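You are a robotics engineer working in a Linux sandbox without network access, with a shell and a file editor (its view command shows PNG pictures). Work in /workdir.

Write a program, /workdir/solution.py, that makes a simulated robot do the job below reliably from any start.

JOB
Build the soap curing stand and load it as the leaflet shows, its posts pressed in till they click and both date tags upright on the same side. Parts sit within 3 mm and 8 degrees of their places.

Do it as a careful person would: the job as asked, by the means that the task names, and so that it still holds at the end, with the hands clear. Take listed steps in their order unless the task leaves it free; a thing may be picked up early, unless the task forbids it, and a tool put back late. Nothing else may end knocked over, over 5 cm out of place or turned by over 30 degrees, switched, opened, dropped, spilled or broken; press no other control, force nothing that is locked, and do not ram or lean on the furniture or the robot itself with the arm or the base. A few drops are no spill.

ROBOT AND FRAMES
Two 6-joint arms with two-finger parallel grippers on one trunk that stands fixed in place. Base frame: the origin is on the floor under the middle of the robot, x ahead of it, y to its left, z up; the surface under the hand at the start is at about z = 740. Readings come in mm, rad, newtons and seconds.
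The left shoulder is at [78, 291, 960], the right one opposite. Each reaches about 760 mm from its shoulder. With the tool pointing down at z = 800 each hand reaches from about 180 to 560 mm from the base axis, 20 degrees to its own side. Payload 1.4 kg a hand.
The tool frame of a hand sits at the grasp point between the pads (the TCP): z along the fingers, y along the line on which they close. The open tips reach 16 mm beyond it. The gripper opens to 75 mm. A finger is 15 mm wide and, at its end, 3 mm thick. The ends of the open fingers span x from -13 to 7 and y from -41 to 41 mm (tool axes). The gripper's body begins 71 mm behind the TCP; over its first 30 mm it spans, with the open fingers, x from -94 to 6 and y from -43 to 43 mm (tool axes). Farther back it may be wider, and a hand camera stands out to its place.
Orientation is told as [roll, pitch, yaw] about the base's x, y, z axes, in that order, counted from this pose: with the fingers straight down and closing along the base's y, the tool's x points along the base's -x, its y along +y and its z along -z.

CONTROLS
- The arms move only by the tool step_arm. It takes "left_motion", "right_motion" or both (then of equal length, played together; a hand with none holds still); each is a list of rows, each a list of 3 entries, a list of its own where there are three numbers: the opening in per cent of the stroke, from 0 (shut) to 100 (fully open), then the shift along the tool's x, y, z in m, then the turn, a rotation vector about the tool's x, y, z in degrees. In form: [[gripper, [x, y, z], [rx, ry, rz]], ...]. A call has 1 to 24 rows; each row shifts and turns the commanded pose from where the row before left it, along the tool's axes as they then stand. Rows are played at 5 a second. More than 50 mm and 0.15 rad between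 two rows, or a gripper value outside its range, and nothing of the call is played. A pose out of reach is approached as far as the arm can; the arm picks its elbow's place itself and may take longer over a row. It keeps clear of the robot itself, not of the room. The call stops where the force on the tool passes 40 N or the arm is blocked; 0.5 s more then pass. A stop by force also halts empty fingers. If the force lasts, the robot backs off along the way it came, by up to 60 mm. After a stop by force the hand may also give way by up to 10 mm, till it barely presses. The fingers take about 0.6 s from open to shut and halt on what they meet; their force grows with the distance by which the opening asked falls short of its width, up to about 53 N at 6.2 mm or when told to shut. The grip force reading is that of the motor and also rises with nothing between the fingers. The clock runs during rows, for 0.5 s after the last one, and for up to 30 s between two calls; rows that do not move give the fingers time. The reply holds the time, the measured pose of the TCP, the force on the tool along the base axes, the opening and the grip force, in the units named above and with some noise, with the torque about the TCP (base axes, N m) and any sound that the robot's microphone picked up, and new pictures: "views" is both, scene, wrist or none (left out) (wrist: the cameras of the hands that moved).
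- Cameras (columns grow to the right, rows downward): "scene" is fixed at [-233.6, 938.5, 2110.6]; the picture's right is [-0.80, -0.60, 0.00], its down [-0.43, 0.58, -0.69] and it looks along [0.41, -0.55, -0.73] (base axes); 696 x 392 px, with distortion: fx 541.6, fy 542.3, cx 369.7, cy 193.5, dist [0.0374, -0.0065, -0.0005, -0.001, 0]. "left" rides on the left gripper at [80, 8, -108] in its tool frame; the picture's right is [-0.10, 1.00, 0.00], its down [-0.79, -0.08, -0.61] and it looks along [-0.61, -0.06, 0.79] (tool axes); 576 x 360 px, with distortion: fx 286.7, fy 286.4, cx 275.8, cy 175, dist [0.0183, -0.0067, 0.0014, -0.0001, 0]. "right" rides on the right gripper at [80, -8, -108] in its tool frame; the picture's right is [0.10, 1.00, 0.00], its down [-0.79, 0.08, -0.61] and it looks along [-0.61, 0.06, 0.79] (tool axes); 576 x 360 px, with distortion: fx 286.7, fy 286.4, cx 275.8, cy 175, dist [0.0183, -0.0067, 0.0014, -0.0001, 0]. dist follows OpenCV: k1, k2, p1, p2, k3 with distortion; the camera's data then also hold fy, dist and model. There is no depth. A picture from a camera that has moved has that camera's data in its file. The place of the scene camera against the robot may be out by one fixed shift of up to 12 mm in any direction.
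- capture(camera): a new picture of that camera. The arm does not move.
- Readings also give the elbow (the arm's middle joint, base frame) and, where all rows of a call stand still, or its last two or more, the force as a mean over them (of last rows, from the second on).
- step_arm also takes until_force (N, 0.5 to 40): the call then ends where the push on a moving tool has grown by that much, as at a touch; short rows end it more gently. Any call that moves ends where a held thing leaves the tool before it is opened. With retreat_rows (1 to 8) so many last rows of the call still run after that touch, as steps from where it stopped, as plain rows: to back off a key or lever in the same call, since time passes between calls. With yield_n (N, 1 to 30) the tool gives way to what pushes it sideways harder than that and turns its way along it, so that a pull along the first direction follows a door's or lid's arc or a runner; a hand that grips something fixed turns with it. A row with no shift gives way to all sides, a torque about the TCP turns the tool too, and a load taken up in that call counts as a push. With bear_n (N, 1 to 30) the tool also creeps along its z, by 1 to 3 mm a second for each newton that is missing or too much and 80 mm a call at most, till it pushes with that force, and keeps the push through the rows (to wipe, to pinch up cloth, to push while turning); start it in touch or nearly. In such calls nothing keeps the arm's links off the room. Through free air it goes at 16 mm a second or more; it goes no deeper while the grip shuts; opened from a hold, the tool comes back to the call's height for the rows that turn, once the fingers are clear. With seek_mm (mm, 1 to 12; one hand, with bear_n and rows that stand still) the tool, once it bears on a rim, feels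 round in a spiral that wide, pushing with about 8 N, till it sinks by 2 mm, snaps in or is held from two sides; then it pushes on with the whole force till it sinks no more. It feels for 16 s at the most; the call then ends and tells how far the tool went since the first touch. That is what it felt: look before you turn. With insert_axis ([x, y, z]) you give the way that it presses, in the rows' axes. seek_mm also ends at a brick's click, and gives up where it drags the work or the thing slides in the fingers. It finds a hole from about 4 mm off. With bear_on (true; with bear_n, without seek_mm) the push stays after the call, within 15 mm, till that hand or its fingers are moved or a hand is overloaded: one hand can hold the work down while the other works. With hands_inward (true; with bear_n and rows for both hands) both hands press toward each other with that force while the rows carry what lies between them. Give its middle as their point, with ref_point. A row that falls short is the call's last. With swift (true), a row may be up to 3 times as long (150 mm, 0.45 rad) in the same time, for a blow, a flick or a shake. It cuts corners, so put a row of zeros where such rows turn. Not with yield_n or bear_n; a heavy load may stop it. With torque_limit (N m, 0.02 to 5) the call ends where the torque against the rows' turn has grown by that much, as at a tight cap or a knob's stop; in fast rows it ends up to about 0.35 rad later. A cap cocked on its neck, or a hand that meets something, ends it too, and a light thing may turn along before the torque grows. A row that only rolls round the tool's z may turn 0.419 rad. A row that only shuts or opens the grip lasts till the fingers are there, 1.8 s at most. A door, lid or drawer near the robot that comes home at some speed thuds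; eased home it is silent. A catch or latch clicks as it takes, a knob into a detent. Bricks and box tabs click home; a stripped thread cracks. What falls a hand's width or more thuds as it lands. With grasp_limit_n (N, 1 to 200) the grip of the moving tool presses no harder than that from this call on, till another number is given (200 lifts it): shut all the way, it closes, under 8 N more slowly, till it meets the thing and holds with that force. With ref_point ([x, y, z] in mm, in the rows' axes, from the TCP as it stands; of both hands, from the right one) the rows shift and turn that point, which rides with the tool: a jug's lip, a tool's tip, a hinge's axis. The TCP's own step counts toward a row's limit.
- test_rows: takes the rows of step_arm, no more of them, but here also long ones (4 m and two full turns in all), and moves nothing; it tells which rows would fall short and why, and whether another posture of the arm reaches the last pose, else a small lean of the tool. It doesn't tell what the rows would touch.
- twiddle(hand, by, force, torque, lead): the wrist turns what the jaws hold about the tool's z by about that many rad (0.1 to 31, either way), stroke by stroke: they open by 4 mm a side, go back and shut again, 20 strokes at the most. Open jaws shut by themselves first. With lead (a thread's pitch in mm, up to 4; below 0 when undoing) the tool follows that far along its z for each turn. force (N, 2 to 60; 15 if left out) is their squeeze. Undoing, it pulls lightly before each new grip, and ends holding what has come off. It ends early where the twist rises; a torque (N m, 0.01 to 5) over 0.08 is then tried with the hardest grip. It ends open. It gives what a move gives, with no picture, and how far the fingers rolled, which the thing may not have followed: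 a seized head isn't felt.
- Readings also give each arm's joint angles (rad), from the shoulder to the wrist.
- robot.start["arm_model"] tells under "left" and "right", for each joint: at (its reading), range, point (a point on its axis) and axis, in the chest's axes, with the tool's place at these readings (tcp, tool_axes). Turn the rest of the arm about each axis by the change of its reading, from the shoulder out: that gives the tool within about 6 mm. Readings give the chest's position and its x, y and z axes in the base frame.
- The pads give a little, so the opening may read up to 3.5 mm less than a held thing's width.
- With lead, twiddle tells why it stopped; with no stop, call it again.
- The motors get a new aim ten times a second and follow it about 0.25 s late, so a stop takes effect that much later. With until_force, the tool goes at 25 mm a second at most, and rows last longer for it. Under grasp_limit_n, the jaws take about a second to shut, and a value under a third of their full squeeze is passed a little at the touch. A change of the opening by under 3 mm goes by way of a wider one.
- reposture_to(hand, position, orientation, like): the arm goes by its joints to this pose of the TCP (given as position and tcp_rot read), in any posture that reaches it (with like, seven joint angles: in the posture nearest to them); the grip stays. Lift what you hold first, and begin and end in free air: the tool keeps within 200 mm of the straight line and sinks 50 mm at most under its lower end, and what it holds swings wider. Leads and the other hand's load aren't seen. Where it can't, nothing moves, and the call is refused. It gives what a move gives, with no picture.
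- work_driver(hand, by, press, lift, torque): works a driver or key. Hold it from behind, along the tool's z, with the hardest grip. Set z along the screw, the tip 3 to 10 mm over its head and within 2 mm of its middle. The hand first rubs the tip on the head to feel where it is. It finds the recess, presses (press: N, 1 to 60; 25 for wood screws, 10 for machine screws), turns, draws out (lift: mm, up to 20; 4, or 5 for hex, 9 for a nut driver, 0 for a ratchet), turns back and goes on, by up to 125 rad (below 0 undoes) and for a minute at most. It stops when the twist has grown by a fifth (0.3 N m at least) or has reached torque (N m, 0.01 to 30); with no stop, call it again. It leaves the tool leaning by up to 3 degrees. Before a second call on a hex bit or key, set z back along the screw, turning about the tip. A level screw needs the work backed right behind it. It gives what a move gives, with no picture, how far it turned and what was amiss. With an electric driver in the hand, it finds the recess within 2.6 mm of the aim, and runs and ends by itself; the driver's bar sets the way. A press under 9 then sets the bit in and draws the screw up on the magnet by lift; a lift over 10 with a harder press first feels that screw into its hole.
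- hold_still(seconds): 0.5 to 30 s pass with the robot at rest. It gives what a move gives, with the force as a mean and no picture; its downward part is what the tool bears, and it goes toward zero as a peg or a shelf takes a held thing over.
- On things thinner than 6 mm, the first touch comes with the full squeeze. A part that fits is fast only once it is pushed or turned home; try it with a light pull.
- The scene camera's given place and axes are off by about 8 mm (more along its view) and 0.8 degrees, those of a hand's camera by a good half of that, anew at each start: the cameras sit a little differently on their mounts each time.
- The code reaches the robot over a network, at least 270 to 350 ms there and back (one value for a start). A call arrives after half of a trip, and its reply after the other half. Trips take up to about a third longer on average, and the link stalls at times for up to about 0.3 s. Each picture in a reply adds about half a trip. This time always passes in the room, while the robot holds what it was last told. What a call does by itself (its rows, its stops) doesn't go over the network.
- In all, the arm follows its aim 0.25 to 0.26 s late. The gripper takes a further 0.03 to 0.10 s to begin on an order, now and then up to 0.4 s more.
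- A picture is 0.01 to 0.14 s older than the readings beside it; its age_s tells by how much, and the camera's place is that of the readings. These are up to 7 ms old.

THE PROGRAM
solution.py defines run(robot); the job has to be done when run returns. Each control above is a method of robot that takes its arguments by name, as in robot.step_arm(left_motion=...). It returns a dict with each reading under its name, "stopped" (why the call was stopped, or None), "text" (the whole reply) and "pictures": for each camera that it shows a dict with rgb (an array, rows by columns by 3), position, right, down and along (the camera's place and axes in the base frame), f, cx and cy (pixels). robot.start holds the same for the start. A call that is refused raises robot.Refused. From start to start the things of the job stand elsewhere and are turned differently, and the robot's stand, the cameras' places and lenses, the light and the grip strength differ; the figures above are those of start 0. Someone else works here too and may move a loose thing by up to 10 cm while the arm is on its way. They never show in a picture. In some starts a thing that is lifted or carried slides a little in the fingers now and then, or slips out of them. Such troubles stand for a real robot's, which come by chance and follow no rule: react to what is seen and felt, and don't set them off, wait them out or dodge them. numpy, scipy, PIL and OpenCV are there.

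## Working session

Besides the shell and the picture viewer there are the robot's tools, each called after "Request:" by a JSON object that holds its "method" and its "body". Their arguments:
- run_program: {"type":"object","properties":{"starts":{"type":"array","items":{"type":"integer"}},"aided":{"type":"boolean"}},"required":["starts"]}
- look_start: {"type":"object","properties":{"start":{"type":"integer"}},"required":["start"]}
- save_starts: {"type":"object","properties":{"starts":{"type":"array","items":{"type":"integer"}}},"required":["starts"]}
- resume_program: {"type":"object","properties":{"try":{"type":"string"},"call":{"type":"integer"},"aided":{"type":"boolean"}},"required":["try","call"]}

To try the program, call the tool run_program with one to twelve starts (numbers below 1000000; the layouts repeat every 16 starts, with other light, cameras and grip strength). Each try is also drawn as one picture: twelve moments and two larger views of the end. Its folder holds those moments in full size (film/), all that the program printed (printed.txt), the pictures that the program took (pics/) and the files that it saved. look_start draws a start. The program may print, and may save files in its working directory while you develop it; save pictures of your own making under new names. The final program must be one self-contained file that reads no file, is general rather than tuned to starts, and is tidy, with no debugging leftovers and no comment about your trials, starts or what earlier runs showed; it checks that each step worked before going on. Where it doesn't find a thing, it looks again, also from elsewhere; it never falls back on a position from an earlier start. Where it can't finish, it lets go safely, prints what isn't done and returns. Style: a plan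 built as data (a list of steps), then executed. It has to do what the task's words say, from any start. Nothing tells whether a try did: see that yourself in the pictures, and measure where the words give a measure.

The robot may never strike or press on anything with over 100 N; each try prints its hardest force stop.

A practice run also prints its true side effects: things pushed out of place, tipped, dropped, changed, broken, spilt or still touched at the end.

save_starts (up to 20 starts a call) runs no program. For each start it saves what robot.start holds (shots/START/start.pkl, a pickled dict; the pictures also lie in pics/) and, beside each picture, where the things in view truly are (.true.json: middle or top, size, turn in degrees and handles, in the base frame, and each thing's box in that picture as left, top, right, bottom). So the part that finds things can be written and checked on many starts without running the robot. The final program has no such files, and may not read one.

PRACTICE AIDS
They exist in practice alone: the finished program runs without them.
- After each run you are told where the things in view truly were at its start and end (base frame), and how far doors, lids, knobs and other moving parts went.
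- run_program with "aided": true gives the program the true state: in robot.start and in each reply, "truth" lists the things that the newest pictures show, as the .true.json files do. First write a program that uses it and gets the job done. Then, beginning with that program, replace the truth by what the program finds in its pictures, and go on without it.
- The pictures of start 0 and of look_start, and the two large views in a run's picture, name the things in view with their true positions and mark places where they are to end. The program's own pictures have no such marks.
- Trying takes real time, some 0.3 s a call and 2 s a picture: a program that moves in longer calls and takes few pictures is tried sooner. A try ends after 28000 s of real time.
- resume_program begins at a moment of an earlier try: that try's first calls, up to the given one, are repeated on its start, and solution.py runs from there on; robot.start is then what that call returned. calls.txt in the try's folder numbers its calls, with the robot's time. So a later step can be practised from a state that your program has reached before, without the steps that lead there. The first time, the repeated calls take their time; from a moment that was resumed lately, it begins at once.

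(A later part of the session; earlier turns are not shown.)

Request:
{"method": "run_program", "body": {"starts": [212,213,214,215,216,217,218,219,220,221,222,223], "aided": false}}

```text
start 212: the program ran to its end; ended at 1050 s after 479 calls; force stops 0; side effects: none; picture: runs/038_start212/film.png
truly, at the start (base frame, mm): curing stand base middle [586.0, -122.0, 761.0], turned -90.0 degrees; upper deck middle [446.0, -122.0, 775.0], turned -90.0 degrees; fresh charcoal soap middle [408.0, -569.0, 765.0], turned -90.0 degrees; fresh clay soap middle [534.0, 156.0, 771.0], turned -60.0 degrees; fresh charcoal soap middle [486.0, -357.0, 771.0], turned -90.0 degrees; fresh clay soap middle [465.0, 393.0, 765.0], turned 15.0 degrees; fresh charcoal soap middle [718.0, 162.0, 765.0], turned 14.0 degrees; fresh clay soap middle [469.0, -411.0, 771.0], turned -123.0 degrees; fresh rose soap middle [588.0, 332.0, 769.0], turned 3.0 degrees; fresh honey soap middle [555.0, -510.0, 771.0], turned 176.0 degrees; fresh rose soap middle [616.0, 135.0, 771.0], turned 29.0 degrees; fresh honey soap middle [635.0, -477.0, 771.0], turned -42.0 degrees; fresh rose soap middle [540.0, 348.0, 765.0], turned -31.0 degrees; fresh honey soap middle [634.0, -404.0, 771.0], turned -97.0 degrees; blue date tag middle [398.0, -472.0, 766.0], turned -90.0 degrees; orange date tag middle [398.0, -382.0, 766.0], turned -90.0 degrees
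truly, at the end (base frame, mm): curing stand base middle [587.0, -122.0, 761.0], turned -90.0 degrees; upper deck middle [588.0, -123.0, 875.0], turned -90.0 degrees; fresh charcoal soap middle [588.0, -87.0, 789.0], turned -90.0 degrees; fresh clay soap middle [587.0, -158.0, 789.0], turned -89.0 degrees; fresh charcoal soap middle [586.0, -202.0, 789.0], turned -90.0 degrees; fresh clay soap middle [587.0, -44.0, 789.0], turned -90.0 degrees; fresh charcoal soap middle [587.0, -2.0, 789.0], turned 90.0 degrees; fresh clay soap middle [587.0, -244.0, 789.0], turned -90.0 degrees; fresh rose soap middle [587.0, -203.0, 879.0], turned -90.0 degrees; fresh honey soap middle [588.0, -160.0, 879.0], turned -90.0 degrees; fresh rose soap middle [589.0, -3.0, 879.0], turned 90.0 degrees; fresh honey soap middle [589.0, -45.0, 879.0], turned -90.0 degrees; fresh rose soap middle [589.0, -87.0, 879.0], turned -90.0 degrees; fresh honey soap middle [589.0, -244.0, 879.0], turned -90.0 degrees; blue date tag middle [551.0, -121.0, 784.0], turned 90.0 degrees; orange date tag middle [550.0, -124.0, 874.0], turned 90.0 degrees
Trying again: the post slipped out of the fingers

start 213: the program ran to its end; ended at 1146 s after 521 calls; force stops 0; side effects: none; picture: runs/038_start213/film.png
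truly, at the start (base frame, mm): curing stand base middle [536.0, -122.0, 761.0], turned -90.0 degrees; upper deck middle [396.0, -122.0, 775.0], turned -90.0 degrees; fresh charcoal soap middle [418.0, -448.0, 771.0], turned 70.0 degrees; fresh clay soap middle [535.0, 167.0, 771.0], turned 97.0 degrees; fresh charcoal soap middle [436.0, -357.0, 771.0], turned -90.0 degrees; fresh clay soap middle [474.0, 300.0, 771.0], turned 85.0 degrees; fresh charcoal soap middle [415.0, 174.0, 771.0], turned -73.0 degrees; fresh clay soap middle [463.0, -532.0, 771.0], turned -65.0 degrees; fresh rose soap middle [493.0, 233.0, 771.0], turned 72.0 degrees; fresh honey soap middle [300.0, -526.0, 765.0], turned 174.0 degrees; fresh rose soap middle [434.0, 394.0, 765.0], turned 86.0 degrees; fresh honey soap middle [563.0, -441.0, 771.0], turned 97.0 degrees; fresh rose soap middle [630.0, 328.0, 751.0], turned 5.0 degrees; fresh honey soap middle [553.0, -524.0, 771.0], turned 62.0 degrees; blue date tag middle [348.0, -472.0, 766.0], turned -90.0 degrees; orange date tag middle [348.0, -382.0, 766.0], turned -90.0 degrees
truly, at the end (base frame, mm): curing stand base middle [536.0, -122.0, 761.0], turned -90.0 degrees; upper deck middle [536.0, -121.0, 875.0], turned -90.0 degrees; fresh charcoal soap middle [536.0, -87.0, 789.0], turned 90.0 degrees; fresh clay soap middle [537.0, -157.0, 789.0], turned 90.0 degrees; fresh charcoal soap middle [536.0, -201.0, 789.0], turned -91.0 degrees; fresh clay soap middle [537.0, -44.0, 789.0], turned 90.0 degrees; fresh charcoal soap middle [535.0, -1.0, 789.0], turned 92.0 degrees; fresh clay soap middle [536.0, -244.0, 789.0], turned -90.0 degrees; fresh rose soap middle [536.0, -86.0, 879.0], turned 91.0 degrees; fresh honey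 soap middle [535.0, -242.0, 879.0], turned -90.0 degrees; fresh rose soap middle [537.0, 0.0, 879.0], turned 90.0 degrees; fresh honey soap middle [536.0, -158.0, 879.0], turned 90.0 degrees; fresh rose soap middle [536.0, -201.0, 879.0], turned 90.0 degrees; fresh honey soap middle [537.0, -42.0, 879.0], turned 90.0 degrees; blue date tag middle [501.0, -122.0, 784.0], turned 90.0 degrees; orange date tag middle [498.0, -122.0, 874.0], turned 90.0 degrees
Trying again: the charcoal soap is not seen in its place
Trying again: the charcoal soap slipped out of the fingers
Trying again: the charcoal soap slipped out of the fingers
Trying again: the honey soap slipped out of the fingers
Trying again: the rose soap slipped out of the fingers
Trying again: the rose soap slipped out of the fingers

start 214: the program ran to its end; ended at 2301 s after 902 calls; force stops 0; side effects: none; picture: runs/038_start214/film.png
truly, at the start (base frame, mm): curing stand base middle [486.0, -172.0, 761.0], turned -90.0 degrees; upper deck middle [346.0, -172.0, 775.0], turned -90.0 degrees; fresh charcoal soap middle [594.0, -469.0, 765.0], turned 80.0 degrees; fresh clay soap middle [445.0, 171.0, 771.0], turned 121.0 degrees; fresh charcoal soap middle [332.0, -446.0, 771.0], turned 175.0 degrees; fresh clay soap middle [247.0, 66.0, 765.0], turned 180.0 degrees; fresh charcoal soap middle [420.0, 245.0, 771.0], turned -76.0 degrees; fresh clay soap middle [378.0, -379.0, 771.0], turned -80.0 degrees; fresh rose soap middle [585.0, 99.0, 751.0], turned 107.0 degrees; fresh honey soap middle [566.0, -546.0, 769.0], turned 127.0 degrees; fresh rose soap middle [641.0, 149.0, 765.0], turned 165.0 degrees; fresh honey soap middle [500.0, -628.0, 769.0], turned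 -148.0 degrees; fresh rose soap middle [358.0, 52.0, 771.0], turned 81.0 degrees; fresh honey soap middle [403.0, -457.0, 771.0], turned -97.0 degrees; blue date tag middle [298.0, -522.0, 766.0], turned -90.0 degrees; orange date tag middle [298.0, -432.0, 766.0], turned -90.0 degrees
truly, at the end (base frame, mm): curing stand base middle [476.0, -171.0, 761.0], turned -91.0 degrees; upper deck middle [477.0, -170.0, 875.0], turned -91.0 degrees; fresh charcoal soap middle [474.0, -249.0, 789.0], turned 89.0 degrees; fresh clay soap middle [474.0, -206.0, 789.0], turned 89.0 degrees; fresh charcoal soap middle [476.0, -134.0, 789.0], turned -91.0 degrees; fresh clay soap middle [479.0, -92.0, 789.0], turned 89.0 degrees; fresh charcoal soap middle [478.0, -50.0, 789.0], turned -91.0 degrees; fresh clay soap middle [473.0, -292.0, 789.0], turned -92.0 degrees; fresh rose soap middle [473.0, -135.0, 885.0], turned 89.0 degrees; fresh honey soap middle [476.0, -206.0, 879.0], turned 89.0 degrees; fresh rose soap middle [479.0, -50.0, 879.0], turned 89.0 degrees; fresh honey soap middle [473.0, -290.0, 879.0], turned -91.0 degrees; fresh rose soap middle [474.0, -249.0, 879.0], turned 89.0 degrees; fresh honey soap middle [478.0, -93.0, 879.0], turned -91.0 degrees; blue date tag middle [440.0, -170.0, 784.0], turned 89.0 degrees; orange date tag middle [281.0, -426.0, 766.0], turned -91.0 degrees
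Trying again: the rose soap is not seen in its place
Trying again: the rose soap is not seen in its place
Trying again: the rose soap is not seen in its place
Trying again: the rose soap is not seen in its place
Trying again: the orange tag is jammed
Stopped: not found: honey soap, deck, base
Not done: set the deck on the posts, its slot above that of the base; stand the upper soaps in the deck; put the orange tag into the deck

start 215: the program ran to its end; ended at 966 s after 442 calls; force stops 0; side effects: none; picture: runs/038_start215/film.png
truly, at the start (base frame, mm): curing stand base middle [486.0, -122.0, 761.0], turned -90.0 degrees; upper deck middle [346.0, -122.0, 775.0], turned -90.0 degrees; fresh charcoal soap middle [519.0, -590.0, 765.0], turned 53.0 degrees; fresh clay soap middle [419.0, 292.0, 771.0], turned 170.0 degrees; fresh charcoal soap middle [386.0, -357.0, 771.0], turned -90.0 degrees; fresh clay soap middle [345.0, 399.0, 765.0], turned -153.0 degrees; fresh charcoal soap middle [500.0, 220.0, 771.0], turned -72.0 degrees; fresh clay soap middle [488.0, -340.0, 771.0], turned -67.0 degrees; fresh rose soap middle [497.0, 289.0, 771.0], turned 70.0 degrees; fresh honey soap middle [564.0, -410.0, 769.0], turned 67.0 degrees; fresh rose soap middle [624.0, 253.0, 765.0], turned -62.0 degrees; fresh honey soap middle [473.0, -469.0, 771.0], turned -59.0 degrees; fresh rose soap middle [565.0, 146.0, 765.0], turned 3.0 degrees; fresh honey soap middle [318.0, -544.0, 771.0], turned 94.0 degrees; blue date tag middle [298.0, -472.0, 766.0], turned -90.0 degrees; orange date tag middle [298.0, -382.0, 766.0], turned -90.0 degrees
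truly, at the end (base frame, mm): curing stand base middle [486.0, -122.0, 761.0], turned -90.0 degrees; upper deck middle [486.0, -122.0, 875.0], turned -90.0 degrees; fresh charcoal soap middle [487.0, -201.0, 789.0], turned 91.0 degrees; fresh clay soap middle [485.0, -158.0, 789.0], turned 90.0 degrees; fresh charcoal soap middle [487.0, -87.0, 789.0], turned -90.0 degrees; fresh clay soap middle [486.0, -45.0, 789.0], turned -90.0 degrees; fresh charcoal soap middle [486.0, -1.0, 789.0], turned -90.0 degrees; fresh clay soap middle [485.0, -244.0, 789.0], turned -90.0 degrees; fresh rose soap middle [485.0, -2.0, 879.0], turned 90.0 degrees; fresh honey soap middle [486.0, -158.0, 879.0], turned 90.0 degrees; fresh rose soap middle [487.0, -87.0, 879.0], turned -90.0 degrees; fresh honey soap middle [486.0, -43.0, 879.0], turned -90.0 degrees; fresh rose soap middle [486.0, -199.0, 879.0], turned 90.0 degrees; fresh honey soap middle [486.0, -244.0, 879.0], turned 90.0 degrees; blue date tag middle [450.0, -123.0, 784.0], turned 90.0 degrees; orange date tag middle [449.0, -123.0, 874.0], turned 90.0 degrees
Trying again: the rose soap slipped out of the fingers

start 216: the program ran to its end; ended at 1188 s after 551 calls; force stops 0; side effects: none; picture: runs/038_start216/film.png
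truly, at the start (base frame, mm): curing stand base middle [586.0, -122.0, 761.0], turned -90.0 degrees; upper deck middle [446.0, -122.0, 775.0], turned -90.0 degrees; fresh charcoal soap middle [603.0, -382.0, 771.0], turned 102.0 degrees; fresh clay soap middle [613.0, 188.0, 771.0], turned -47.0 degrees; fresh charcoal soap middle [484.0, -586.0, 751.0], turned -76.0 degrees; fresh clay soap middle [496.0, 415.0, 765.0], turned 110.0 degrees; fresh charcoal soap middle [611.0, 114.0, 771.0], turned 82.0 degrees; fresh clay soap middle [486.0, -481.0, 771.0], turned -90.0 degrees; fresh rose soap middle [703.0, 198.0, 765.0], turned -179.0 degrees; fresh honey soap middle [496.0, -429.0, 771.0], turned -65.0 degrees; fresh rose soap middle [485.0, 242.0, 771.0], turned 106.0 degrees; fresh honey soap middle [623.0, -532.0, 771.0], turned 9.0 degrees; fresh honey soap middle [377.0, -563.0, 770.0], turned 126.0 degrees; blue date tag middle [398.0, -472.0, 766.0], turned -90.0 degrees; orange date tag middle [398.0, -382.0, 766.0], turned -90.0 degrees; corner post middle [398.0, 263.0, 802.0], turned -90.0 degrees
truly, at the end (base frame, mm): curing stand base middle [587.0, -122.0, 761.0], turned -90.0 degrees; upper deck middle [588.0, -121.0, 875.0], turned -90.0 degrees; fresh charcoal soap middle [587.0, -201.0, 789.0], turned 90.0 degrees; fresh clay soap middle [588.0, -157.0, 789.0], turned -89.0 degrees; fresh charcoal soap middle [587.0, -87.0, 789.0], turned 90.0 degrees; fresh clay soap middle [587.0, -44.0, 789.0], turned 91.0 degrees; fresh charcoal soap middle [586.0, -1.0, 789.0], turned 90.0 degrees; fresh clay soap middle [586.0, -242.0, 789.0], turned -89.0 degrees; fresh rose soap middle [588.0, -1.0, 879.0], turned -90.0 degrees; fresh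 honey soap middle [587.0, -241.0, 879.0], turned -89.0 degrees; fresh rose soap middle [589.0, -86.0, 879.0], turned 91.0 degrees; fresh honey soap middle [588.0, -42.0, 879.0], turned 92.0 degrees; fresh rose soap middle [588.0, -200.0, 879.0], turned -90.0 degrees; fresh honey soap middle [588.0, -157.0, 879.0], turned -89.0 degrees; blue date tag middle [551.0, -121.0, 784.0], turned 91.0 degrees; orange date tag middle [552.0, -121.0, 874.0], turned 90.0 degrees
Trying again: the rose soap is not seen in its place
Trying again: the rose soap slipped out of the fingers
Trying again: the rose soap is not seen in its place

start 217: the program ran to its end; ended at 1048 s after 520 calls; force stops 0; side effects: none; picture: runs/038_start217/film.png
truly, at the start (base frame, mm): curing stand base middle [586.0, -72.0, 761.0], turned -90.0 degrees; upper deck middle [436.0, -94.0, 775.0], turned 95.0 degrees; fresh charcoal soap middle [503.0, -311.0, 771.0], turned -87.0 degrees; fresh clay soap middle [530.0, 352.0, 771.0], turned 7.0 degrees; fresh charcoal soap middle [400.0, -538.0, 751.0], turned -80.0 degrees; fresh clay soap middle [592.0, 152.0, 771.0], turned 86.0 degrees; fresh charcoal soap middle [668.0, 338.0, 769.0], turned -58.0 degrees; fresh clay soap middle [687.0, -484.0, 751.0], turned 9.0 degrees; fresh rose soap middle [434.0, 450.0, 765.0], turned -72.0 degrees; fresh honey soap middle [527.0, -370.0, 771.0], turned -120.0 degrees; fresh rose soap middle [603.0, 241.0, 771.0], turned -17.0 degrees; fresh honey soap middle [497.0, -511.0, 770.0], turned 28.0 degrees; fresh rose soap middle [482.0, 200.0, 771.0], turned 132.0 degrees; fresh honey soap middle [662.0, -369.0, 769.0], turned 107.0 degrees; blue date tag middle [398.0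, -422.0, 766.0], turned -90.0 degrees; orange date tag middle [398.0, -332.0, 766.0], turned -90.0 degrees
truly, at the end (base frame, mm): curing stand base middle [587.0, -72.0, 761.0], turned -90.0 degrees; upper deck middle [587.0, -71.0, 875.0], turned -90.0 degrees; fresh charcoal soap middle [586.0, -151.0, 789.0], turned -90.0 degrees; fresh clay soap middle [588.0, 7.0, 789.0], turned 90.0 degrees; fresh charcoal soap middle [588.0, -36.0, 789.0], turned -90.0 degrees; fresh clay soap middle [588.0, -192.0, 789.0], turned 91.0 degrees; fresh charcoal soap middle [587.0, 48.0, 789.0], turned -90.0 degrees; fresh clay soap middle [587.0, -108.0, 789.0], turned 90.0 degrees; fresh rose soap middle [587.0, 49.0, 879.0], turned -89.0 degrees; fresh honey soap middle [588.0, -192.0, 879.0], turned -90.0 degrees; fresh rose soap middle [587.0, -36.0, 879.0], turned -91.0 degrees; fresh honey soap middle [586.0, -106.0, 879.0], turned 91.0 degrees; fresh rose soap middle [586.0, -151.0, 879.0], turned 90.0 degrees; fresh honey soap middle [587.0, 7.0, 879.0], turned 90.0 degrees; blue date tag middle [550.0, -73.0, 784.0], turned 90.0 degrees; orange date tag middle [549.0, -72.0, 874.0], turned 90.0 degrees

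start 218: the program ran to its end; ended at 1087 s after 522 calls; force stops 0; side effects: none; picture: runs/038_start218/film.png
truly, at the start (base frame, mm): curing stand base middle [586.0, -22.0, 761.0], turned -90.0 degrees; upper deck middle [446.0, -22.0, 775.0], turned -90.0 degrees; fresh charcoal soap middle [513.0, -320.0, 771.0], turned 2.0 degrees; fresh clay soap middle [548.0, 345.0, 771.0], turned -1.0 degrees; fresh charcoal soap middle [552.0, -418.0, 771.0], turned -85.0 degrees; fresh clay soap middle [475.0, 343.0, 771.0], turned 139.0 degrees; fresh charcoal soap middle [613.0, 373.0, 771.0], turned 94.0 degrees; fresh clay soap middle [443.0, -287.0, 771.0], turned 174.0 degrees; fresh rose soap middle [472.0, 437.0, 768.0], turned 14.0 degrees; fresh honey soap middle [734.0, -311.0, 765.0], turned 68.0 degrees; fresh rose soap middle [625.0, 214.0, 771.0], turned -46.0 degrees; fresh honey soap middle [456.0, -517.0, 765.0], turned 43.0 degrees; fresh rose soap middle [486.0, 213.0, 771.0], turned -90.0 degrees; fresh honey soap middle [661.0, -427.0, 765.0], turned -7.0 degrees; blue date tag middle [398.0, -372.0, 766.0], turned -90.0 degrees; orange date tag middle [398.0, -282.0, 766.0], turned -90.0 degrees
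truly, at the end (base frame, mm): curing stand base middle [586.0, -22.0, 761.0], turned -90.0 degrees; upper deck middle [587.0, -22.0, 875.0], turned -90.0 degrees; fresh charcoal soap middle [586.0, 15.0, 789.0], turned 90.0 degrees; fresh clay soap middle [586.0, -57.0, 789.0], turned -90.0 degrees; fresh charcoal soap middle [587.0, -101.0, 789.0], turned -90.0 degrees; fresh clay soap middle [587.0, 56.0, 789.0], turned 90.0 degrees; fresh charcoal soap middle [587.0, 99.0, 789.0], turned 90.0 degrees; fresh clay soap middle [586.0, -142.0, 789.0], turned -90.0 degrees; fresh rose soap middle [588.0, 98.0, 879.0], turned -90.0 degrees; fresh honey soap middle [588.0, 57.0, 879.0], turned 89.0 degrees; fresh rose soap middle [588.0, -100.0, 879.0], turned -90.0 degrees; fresh honey soap middle [587.0, -144.0, 879.0], turned 90.0 degrees; fresh rose soap middle [587.0, 13.0, 879.0], turned -90.0 degrees; fresh honey soap middle [588.0, -59.0, 879.0], turned 89.0 degrees; blue date tag middle [549.0, -22.0, 784.0], turned 90.0 degrees; orange date tag middle [550.0, -22.0, 874.0], turned -90.0 degrees
Trying again: no free way
Trying again: no free way
Trying again: no free way

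start 219: the program ran to its end; ended at 966 s after 433 calls; force stops 0; side effects: none; picture: runs/038_start219/film.png
truly, at the start (base frame, mm): curing stand base middle [486.0, -22.0, 761.0], turned -90.0 degrees; upper deck middle [346.0, -22.0, 775.0], turned -90.0 degrees; fresh charcoal soap middle [278.0, -474.0, 769.0], turned 146.0 degrees; fresh clay soap middle [485.0, 207.0, 771.0], turned 133.0 degrees; fresh charcoal soap middle [533.0, -264.0, 771.0], turned 112.0 degrees; fresh clay soap middle [371.0, 333.0, 771.0], turned 104.0 degrees; fresh charcoal soap middle [421.0, 424.0, 765.0], turned -92.0 degrees; fresh clay soap middle [354.0, -443.0, 771.0], turned 28.0 degrees; fresh rose soap middle [514.0, 348.0, 771.0], turned -43.0 degrees; fresh honey soap middle [617.0, -463.0, 765.0], turned 30.0 degrees; fresh rose soap middle [526.0, 427.0, 769.0], turned 127.0 degrees; fresh honey soap middle [372.0, -332.0, 771.0], turned 170.0 degrees; fresh rose soap middle [314.0, 486.0, 765.0], turned 134.0 degrees; fresh honey soap middle [457.0, -361.0, 771.0], turned -40.0 degrees; blue date tag middle [298.0, -372.0, 766.0], turned -90.0 degrees; orange date tag middle [298.0, -282.0, 766.0], turned -90.0 degrees
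truly, at the end (base frame, mm): curing stand base middle [486.0, -22.0, 761.0], turned -90.0 degrees; upper deck middle [487.0, -22.0, 875.0], turned -90.0 degrees; fresh charcoal soap middle [486.0, 14.0, 789.0], turned -90.0 degrees; fresh clay soap middle [485.0, -57.0, 789.0], turned 89.0 degrees; fresh charcoal soap middle [485.0, -102.0, 789.0], turned 90.0 degrees; fresh clay soap middle [486.0, 56.0, 789.0], turned 90.0 degrees; fresh charcoal soap middle [486.0, 99.0, 789.0], turned -90.0 degrees; fresh clay soap middle [486.0, -142.0, 789.0], turned 91.0 degrees; fresh rose soap middle [487.0, 15.0, 879.0], turned -90.0 degrees; fresh honey soap middle [488.0, 56.0, 879.0], turned 90.0 degrees; fresh rose soap middle [487.0, -100.0, 879.0], turned 89.0 degrees; fresh honey soap middle [487.0, -144.0, 879.0], turned 90.0 degrees; fresh rose soap middle [487.0, 97.0, 879.0], turned 90.0 degrees; fresh honey soap middle [487.0, -59.0, 879.0], turned -90.0 degrees; blue date tag middle [450.0, -22.0, 784.0], turned 90.0 degrees; orange date tag middle [450.0, -23.0, 874.0], turned -90.0 degrees
Trying again: the post is not seen in its place

start 220: the program ran to its end; ended at 1237 s after 575 calls; force stops 0; side effects: none; picture: runs/038_start220/film.png
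truly, at the start (base frame, mm): curing stand base middle [586.0, -172.0, 761.0], turned -90.0 degrees; upper deck middle [446.0, -172.0, 775.0], turned -90.0 degrees; fresh charcoal soap middle [477.0, -449.0, 771.0], turned 88.0 degrees; fresh clay soap middle [612.0, 54.0, 771.0], turned -82.0 degrees; fresh charcoal soap middle [595.0, -507.0, 771.0], turned -126.0 degrees; fresh clay soap middle [422.0, 333.0, 765.0], turned -26.0 degrees; fresh charcoal soap middle [498.0, 308.0, 765.0], turned 154.0 degrees; fresh clay soap middle [665.0, -439.0, 765.0], turned 174.0 degrees; fresh rose soap middle [457.0, 123.0, 771.0], turned -40.0 degrees; fresh honey soap middle [383.0, -622.0, 765.0], turned -105.0 degrees; fresh rose soap middle [544.0, 85.0, 771.0], turned -12.0 degrees; fresh honey soap middle [624.0, -639.0, 751.0], turned 100.0 degrees; fresh rose soap middle [568.0, 332.0, 765.0], turned -151.0 degrees; fresh honey soap middle [591.0, -407.0, 771.0], turned -90.0 degrees; blue date tag middle [398.0, -522.0, 766.0], turned -90.0 degrees; orange date tag middle [398.0, -432.0, 766.0], turned -90.0 degrees
truly, at the end (base frame, mm): curing stand base middle [586.0, -172.0, 761.0], turned -90.0 degrees; upper deck middle [586.0, -173.0, 875.0], turned -90.0 degrees; fresh charcoal soap middle [585.0, -251.0, 789.0], turned 90.0 degrees; fresh clay soap middle [586.0, -293.0, 789.0], turned -90.0 degrees; fresh charcoal soap middle [585.0, -137.0, 789.0], turned -90.0 degrees; fresh clay soap middle [586.0, -93.0, 789.0], turned -90.0 degrees; fresh charcoal soap middle [586.0, -51.0, 789.0], turned 90.0 degrees; fresh clay soap middle [586.0, -208.0, 789.0], turned 90.0 degrees; fresh rose soap middle [585.0, -251.0, 879.0], turned -90.0 degrees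; fresh honey soap middle [587.0, -95.0, 879.0], turned -90.0 degrees; fresh rose soap middle [587.0, -137.0, 879.0], turned -90.0 degrees; fresh honey soap middle [659.0, -656.0, 751.0], turned 134.0 degrees; fresh rose soap middle [587.0, -51.0, 879.0], turned -90.0 degrees; fresh honey soap middle [586.0, -293.0, 879.0], turned -90.0 degrees; blue date tag middle [550.0, -172.0, 784.0], turned 90.0 degrees; orange date tag middle [398.0, -432.0, 766.0], turned -90.0 degrees
Trying again: no free way
Trying again: no free way
Trying again: no free way
Trying again: no free way
Trying again: the honey soap was not gripped well
Stopped: too many tries have failed
Not done: stand the upper soaps in the deck; put the orange tag into the deck

start 221: the program ran to its end; ended at 958 s after 432 calls; force stops 0; side effects: none; picture: runs/038_start221/film.png
truly, at the start (base frame, mm): curing stand base middle [486.0, -72.0, 761.0], turned -90.0 degrees; upper deck middle [346.0, -72.0, 775.0], turned -90.0 degrees; fresh charcoal soap middle [434.0, -355.0, 771.0], turned -104.0 degrees; fresh clay soap middle [453.0, 167.0, 771.0], turned -119.0 degrees; fresh charcoal soap middle [284.0, -517.0, 769.0], turned -49.0 degrees; fresh clay soap middle [603.0, 297.0, 765.0], turned -123.0 degrees; fresh charcoal soap middle [545.0, 389.0, 751.0], turned -100.0 degrees; fresh clay soap middle [407.0, -458.0, 771.0], turned 60.0 degrees; fresh rose soap middle [395.0, 430.0, 765.0], turned 173.0 degrees; fresh honey soap middle [495.0, -451.0, 771.0], turned 173.0 degrees; fresh rose soap middle [552.0, 197.0, 770.0], turned 124.0 degrees; fresh honey soap middle [565.0, -484.0, 769.0], turned -79.0 degrees; fresh rose soap middle [461.0, 366.0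, 770.0], turned 20.0 degrees; fresh honey soap middle [671.0, -340.0, 765.0], turned 174.0 degrees; blue date tag middle [298.0, -422.0, 766.0], turned -90.0 degrees; orange date tag middle [298.0, -332.0, 766.0], turned -90.0 degrees
truly, at the end (base frame, mm): curing stand base middle [486.0, -72.0, 761.0], turned -90.0 degrees; upper deck middle [486.0, -73.0, 875.0], turned -90.0 degrees; fresh charcoal soap middle [486.0, -37.0, 789.0], turned -90.0 degrees; fresh clay soap middle [486.0, 7.0, 789.0], turned -90.0 degrees; fresh charcoal soap middle [486.0, -151.0, 789.0], turned 91.0 degrees; fresh clay soap middle [487.0, -108.0, 789.0], turned -90.0 degrees; fresh charcoal soap middle [485.0, 48.0, 789.0], turned -90.0 degrees; fresh clay soap middle [487.0, -193.0, 789.0], turned 90.0 degrees; fresh rose soap middle [488.0, -151.0, 879.0], turned 90.0 degrees; fresh honey soap middle [486.0, -194.0, 879.0], turned -90.0 degrees; fresh rose soap middle [485.0, 47.0, 879.0], turned 90.0 degrees; fresh honey soap middle [487.0, 5.0, 879.0], turned -90.0 degrees; fresh rose soap middle [487.0, -38.0, 879.0], turned -90.0 degrees; fresh honey soap middle [486.0, -108.0, 879.0], turned 90.0 degrees; blue date tag middle [451.0, -73.0, 784.0], turned 90.0 degrees; orange date tag middle [449.0, -73.0, 874.0], turned 90.0 degrees

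start 222: the program ran to its end; ended at 902 s after 421 calls; force stops 0; side effects: none; picture: runs/038_start222/film.png
truly, at the start (base frame, mm): curing stand base middle [486.0, -22.0, 761.0], turned -90.0 degrees; upper deck middle [346.0, -22.0, 775.0], turned -90.0 degrees; fresh charcoal soap middle [461.0, -470.0, 769.0], turned -163.0 degrees; fresh clay soap middle [555.0, 347.0, 770.0], turned 129.0 degrees; fresh charcoal soap middle [612.0, -451.0, 765.0], turned -14.0 degrees; fresh clay soap middle [386.0, 275.0, 771.0], turned -90.0 degrees; fresh charcoal soap middle [390.0, 413.0, 771.0], turned 22.0 degrees; fresh clay soap middle [405.0, -343.0, 771.0], turned -81.0 degrees; fresh rose soap middle [452.0, 430.0, 769.0], turned 162.0 degrees; fresh honey soap middle [367.0, -491.0, 751.0], turned -107.0 degrees; fresh rose soap middle [530.0, 255.0, 771.0], turned 177.0 degrees; fresh honey soap middle [665.0, -306.0, 765.0], turned 70.0 degrees; fresh rose soap middle [427.0, 343.0, 771.0], turned -85.0 degrees; fresh honey soap middle [503.0, -361.0, 771.0], turned 155.0 degrees; blue date tag middle [298.0, -372.0, 766.0], turned -90.0 degrees; orange date tag middle [298.0, -282.0, 766.0], turned -90.0 degrees
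truly, at the end (base frame, mm): curing stand base middle [486.0, -22.0, 761.0], turned -90.0 degrees; upper deck middle [486.0, -23.0, 875.0], turned -90.0 degrees; fresh charcoal soap middle [487.0, 13.0, 789.0], turned -90.0 degrees; fresh clay soap middle [485.0, -57.0, 789.0], turned 90.0 degrees; fresh charcoal soap middle [485.0, -102.0, 789.0], turned 90.0 degrees; fresh clay soap middle [487.0, 57.0, 789.0], turned -90.0 degrees; fresh charcoal soap middle [486.0, 98.0, 789.0], turned 90.0 degrees; fresh clay soap middle [486.0, -144.0, 789.0], turned -90.0 degrees; fresh rose soap middle [487.0, -100.0, 879.0], turned 90.0 degrees; fresh honey soap middle [486.0, -58.0, 879.0], turned -91.0 degrees; fresh rose soap middle [486.0, 14.0, 879.0], turned -90.0 degrees; fresh honey soap middle [488.0, 56.0, 879.0], turned 90.0 degrees; fresh rose soap middle [487.0, 99.0, 879.0], turned -90.0 degrees; fresh honey soap middle [485.0, -143.0, 879.0], turned 90.0 degrees; blue date tag middle [450.0, -22.0, 784.0], turned 90.0 degrees; orange date tag middle [449.0, -22.0, 874.0], turned -90.0 degrees

start 223: the program ran to its end; ended at 1172 s after 521 calls; force stops 0; side effects: none; picture: runs/038_start223/film.png
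truly, at the start (base frame, mm): curing stand base middle [536.0, -222.0, 761.0], turned -90.0 degrees; upper deck middle [397.0, -243.0, 775.0], turned 82.0 degrees; fresh charcoal soap middle [702.0, -618.0, 765.0], turned -173.0 degrees; fresh clay soap middle [425.0, 62.0, 771.0], turned 94.0 degrees; fresh charcoal soap middle [438.0, -507.0, 771.0], turned 44.0 degrees; fresh clay soap middle [591.0, 204.0, 771.0], turned 179.0 degrees; fresh charcoal soap middle [559.0, 41.0, 771.0], turned 3.0 degrees; fresh clay soap middle [336.0, -671.0, 765.0], turned -86.0 degrees; fresh rose soap middle [640.0, 67.0, 765.0], turned 68.0 degrees; fresh honey soap middle [517.0, -501.0, 771.0], turned -28.0 degrees; fresh rose soap middle [466.0, 242.0, 751.0], turned -78.0 degrees; fresh honey soap middle [481.0, -593.0, 771.0], turned -150.0 degrees; fresh rose soap middle [436.0, 13.0, 771.0], turned -90.0 degrees; fresh honey soap middle [398.0, -594.0, 771.0], turned -136.0 degrees; blue date tag middle [348.0, -572.0, 766.0], turned -90.0 degrees; orange date tag middle [348.0, -482.0, 766.0], turned -90.0 degrees
truly, at the end (base frame, mm): curing stand base middle [536.0, -222.0, 761.0], turned -90.0 degrees; upper deck middle [536.0, -222.0, 875.0], turned -90.0 degrees; fresh charcoal soap middle [537.0, -300.0, 789.0], turned -89.0 degrees; fresh clay soap middle [535.0, -258.0, 789.0], turned 91.0 degrees; fresh charcoal soap middle [537.0, -186.0, 789.0], turned 90.0 degrees; fresh clay soap middle [537.0, -143.0, 789.0], turned -90.0 degrees; fresh charcoal soap middle [537.0, -101.0, 789.0], turned -90.0 degrees; fresh clay soap middle [537.0, -342.0, 789.0], turned 90.0 degrees; fresh rose soap middle [537.0, -186.0, 879.0], turned 91.0 degrees; fresh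 honey soap middle [536.0, -258.0, 879.0], turned -90.0 degrees; fresh rose soap middle [535.0, -102.0, 879.0], turned 90.0 degrees; fresh honey soap middle [536.0, -344.0, 879.0], turned -90.0 degrees; fresh rose soap middle [537.0, -301.0, 879.0], turned -90.0 degrees; fresh honey soap middle [535.0, -144.0, 879.0], turned -90.0 degrees; blue date tag middle [500.0, -221.0, 784.0], turned 90.0 degrees; orange date tag middle [499.0, -222.0, 874.0], turned 90.0 degrees
Trying again: the charcoal soap is not seen in its place
Trying again: the honey soap slipped out of the fingers
Trying again: the honey soap is not seen in its place
Trying again: the honey soap slipped out of the fingers
```

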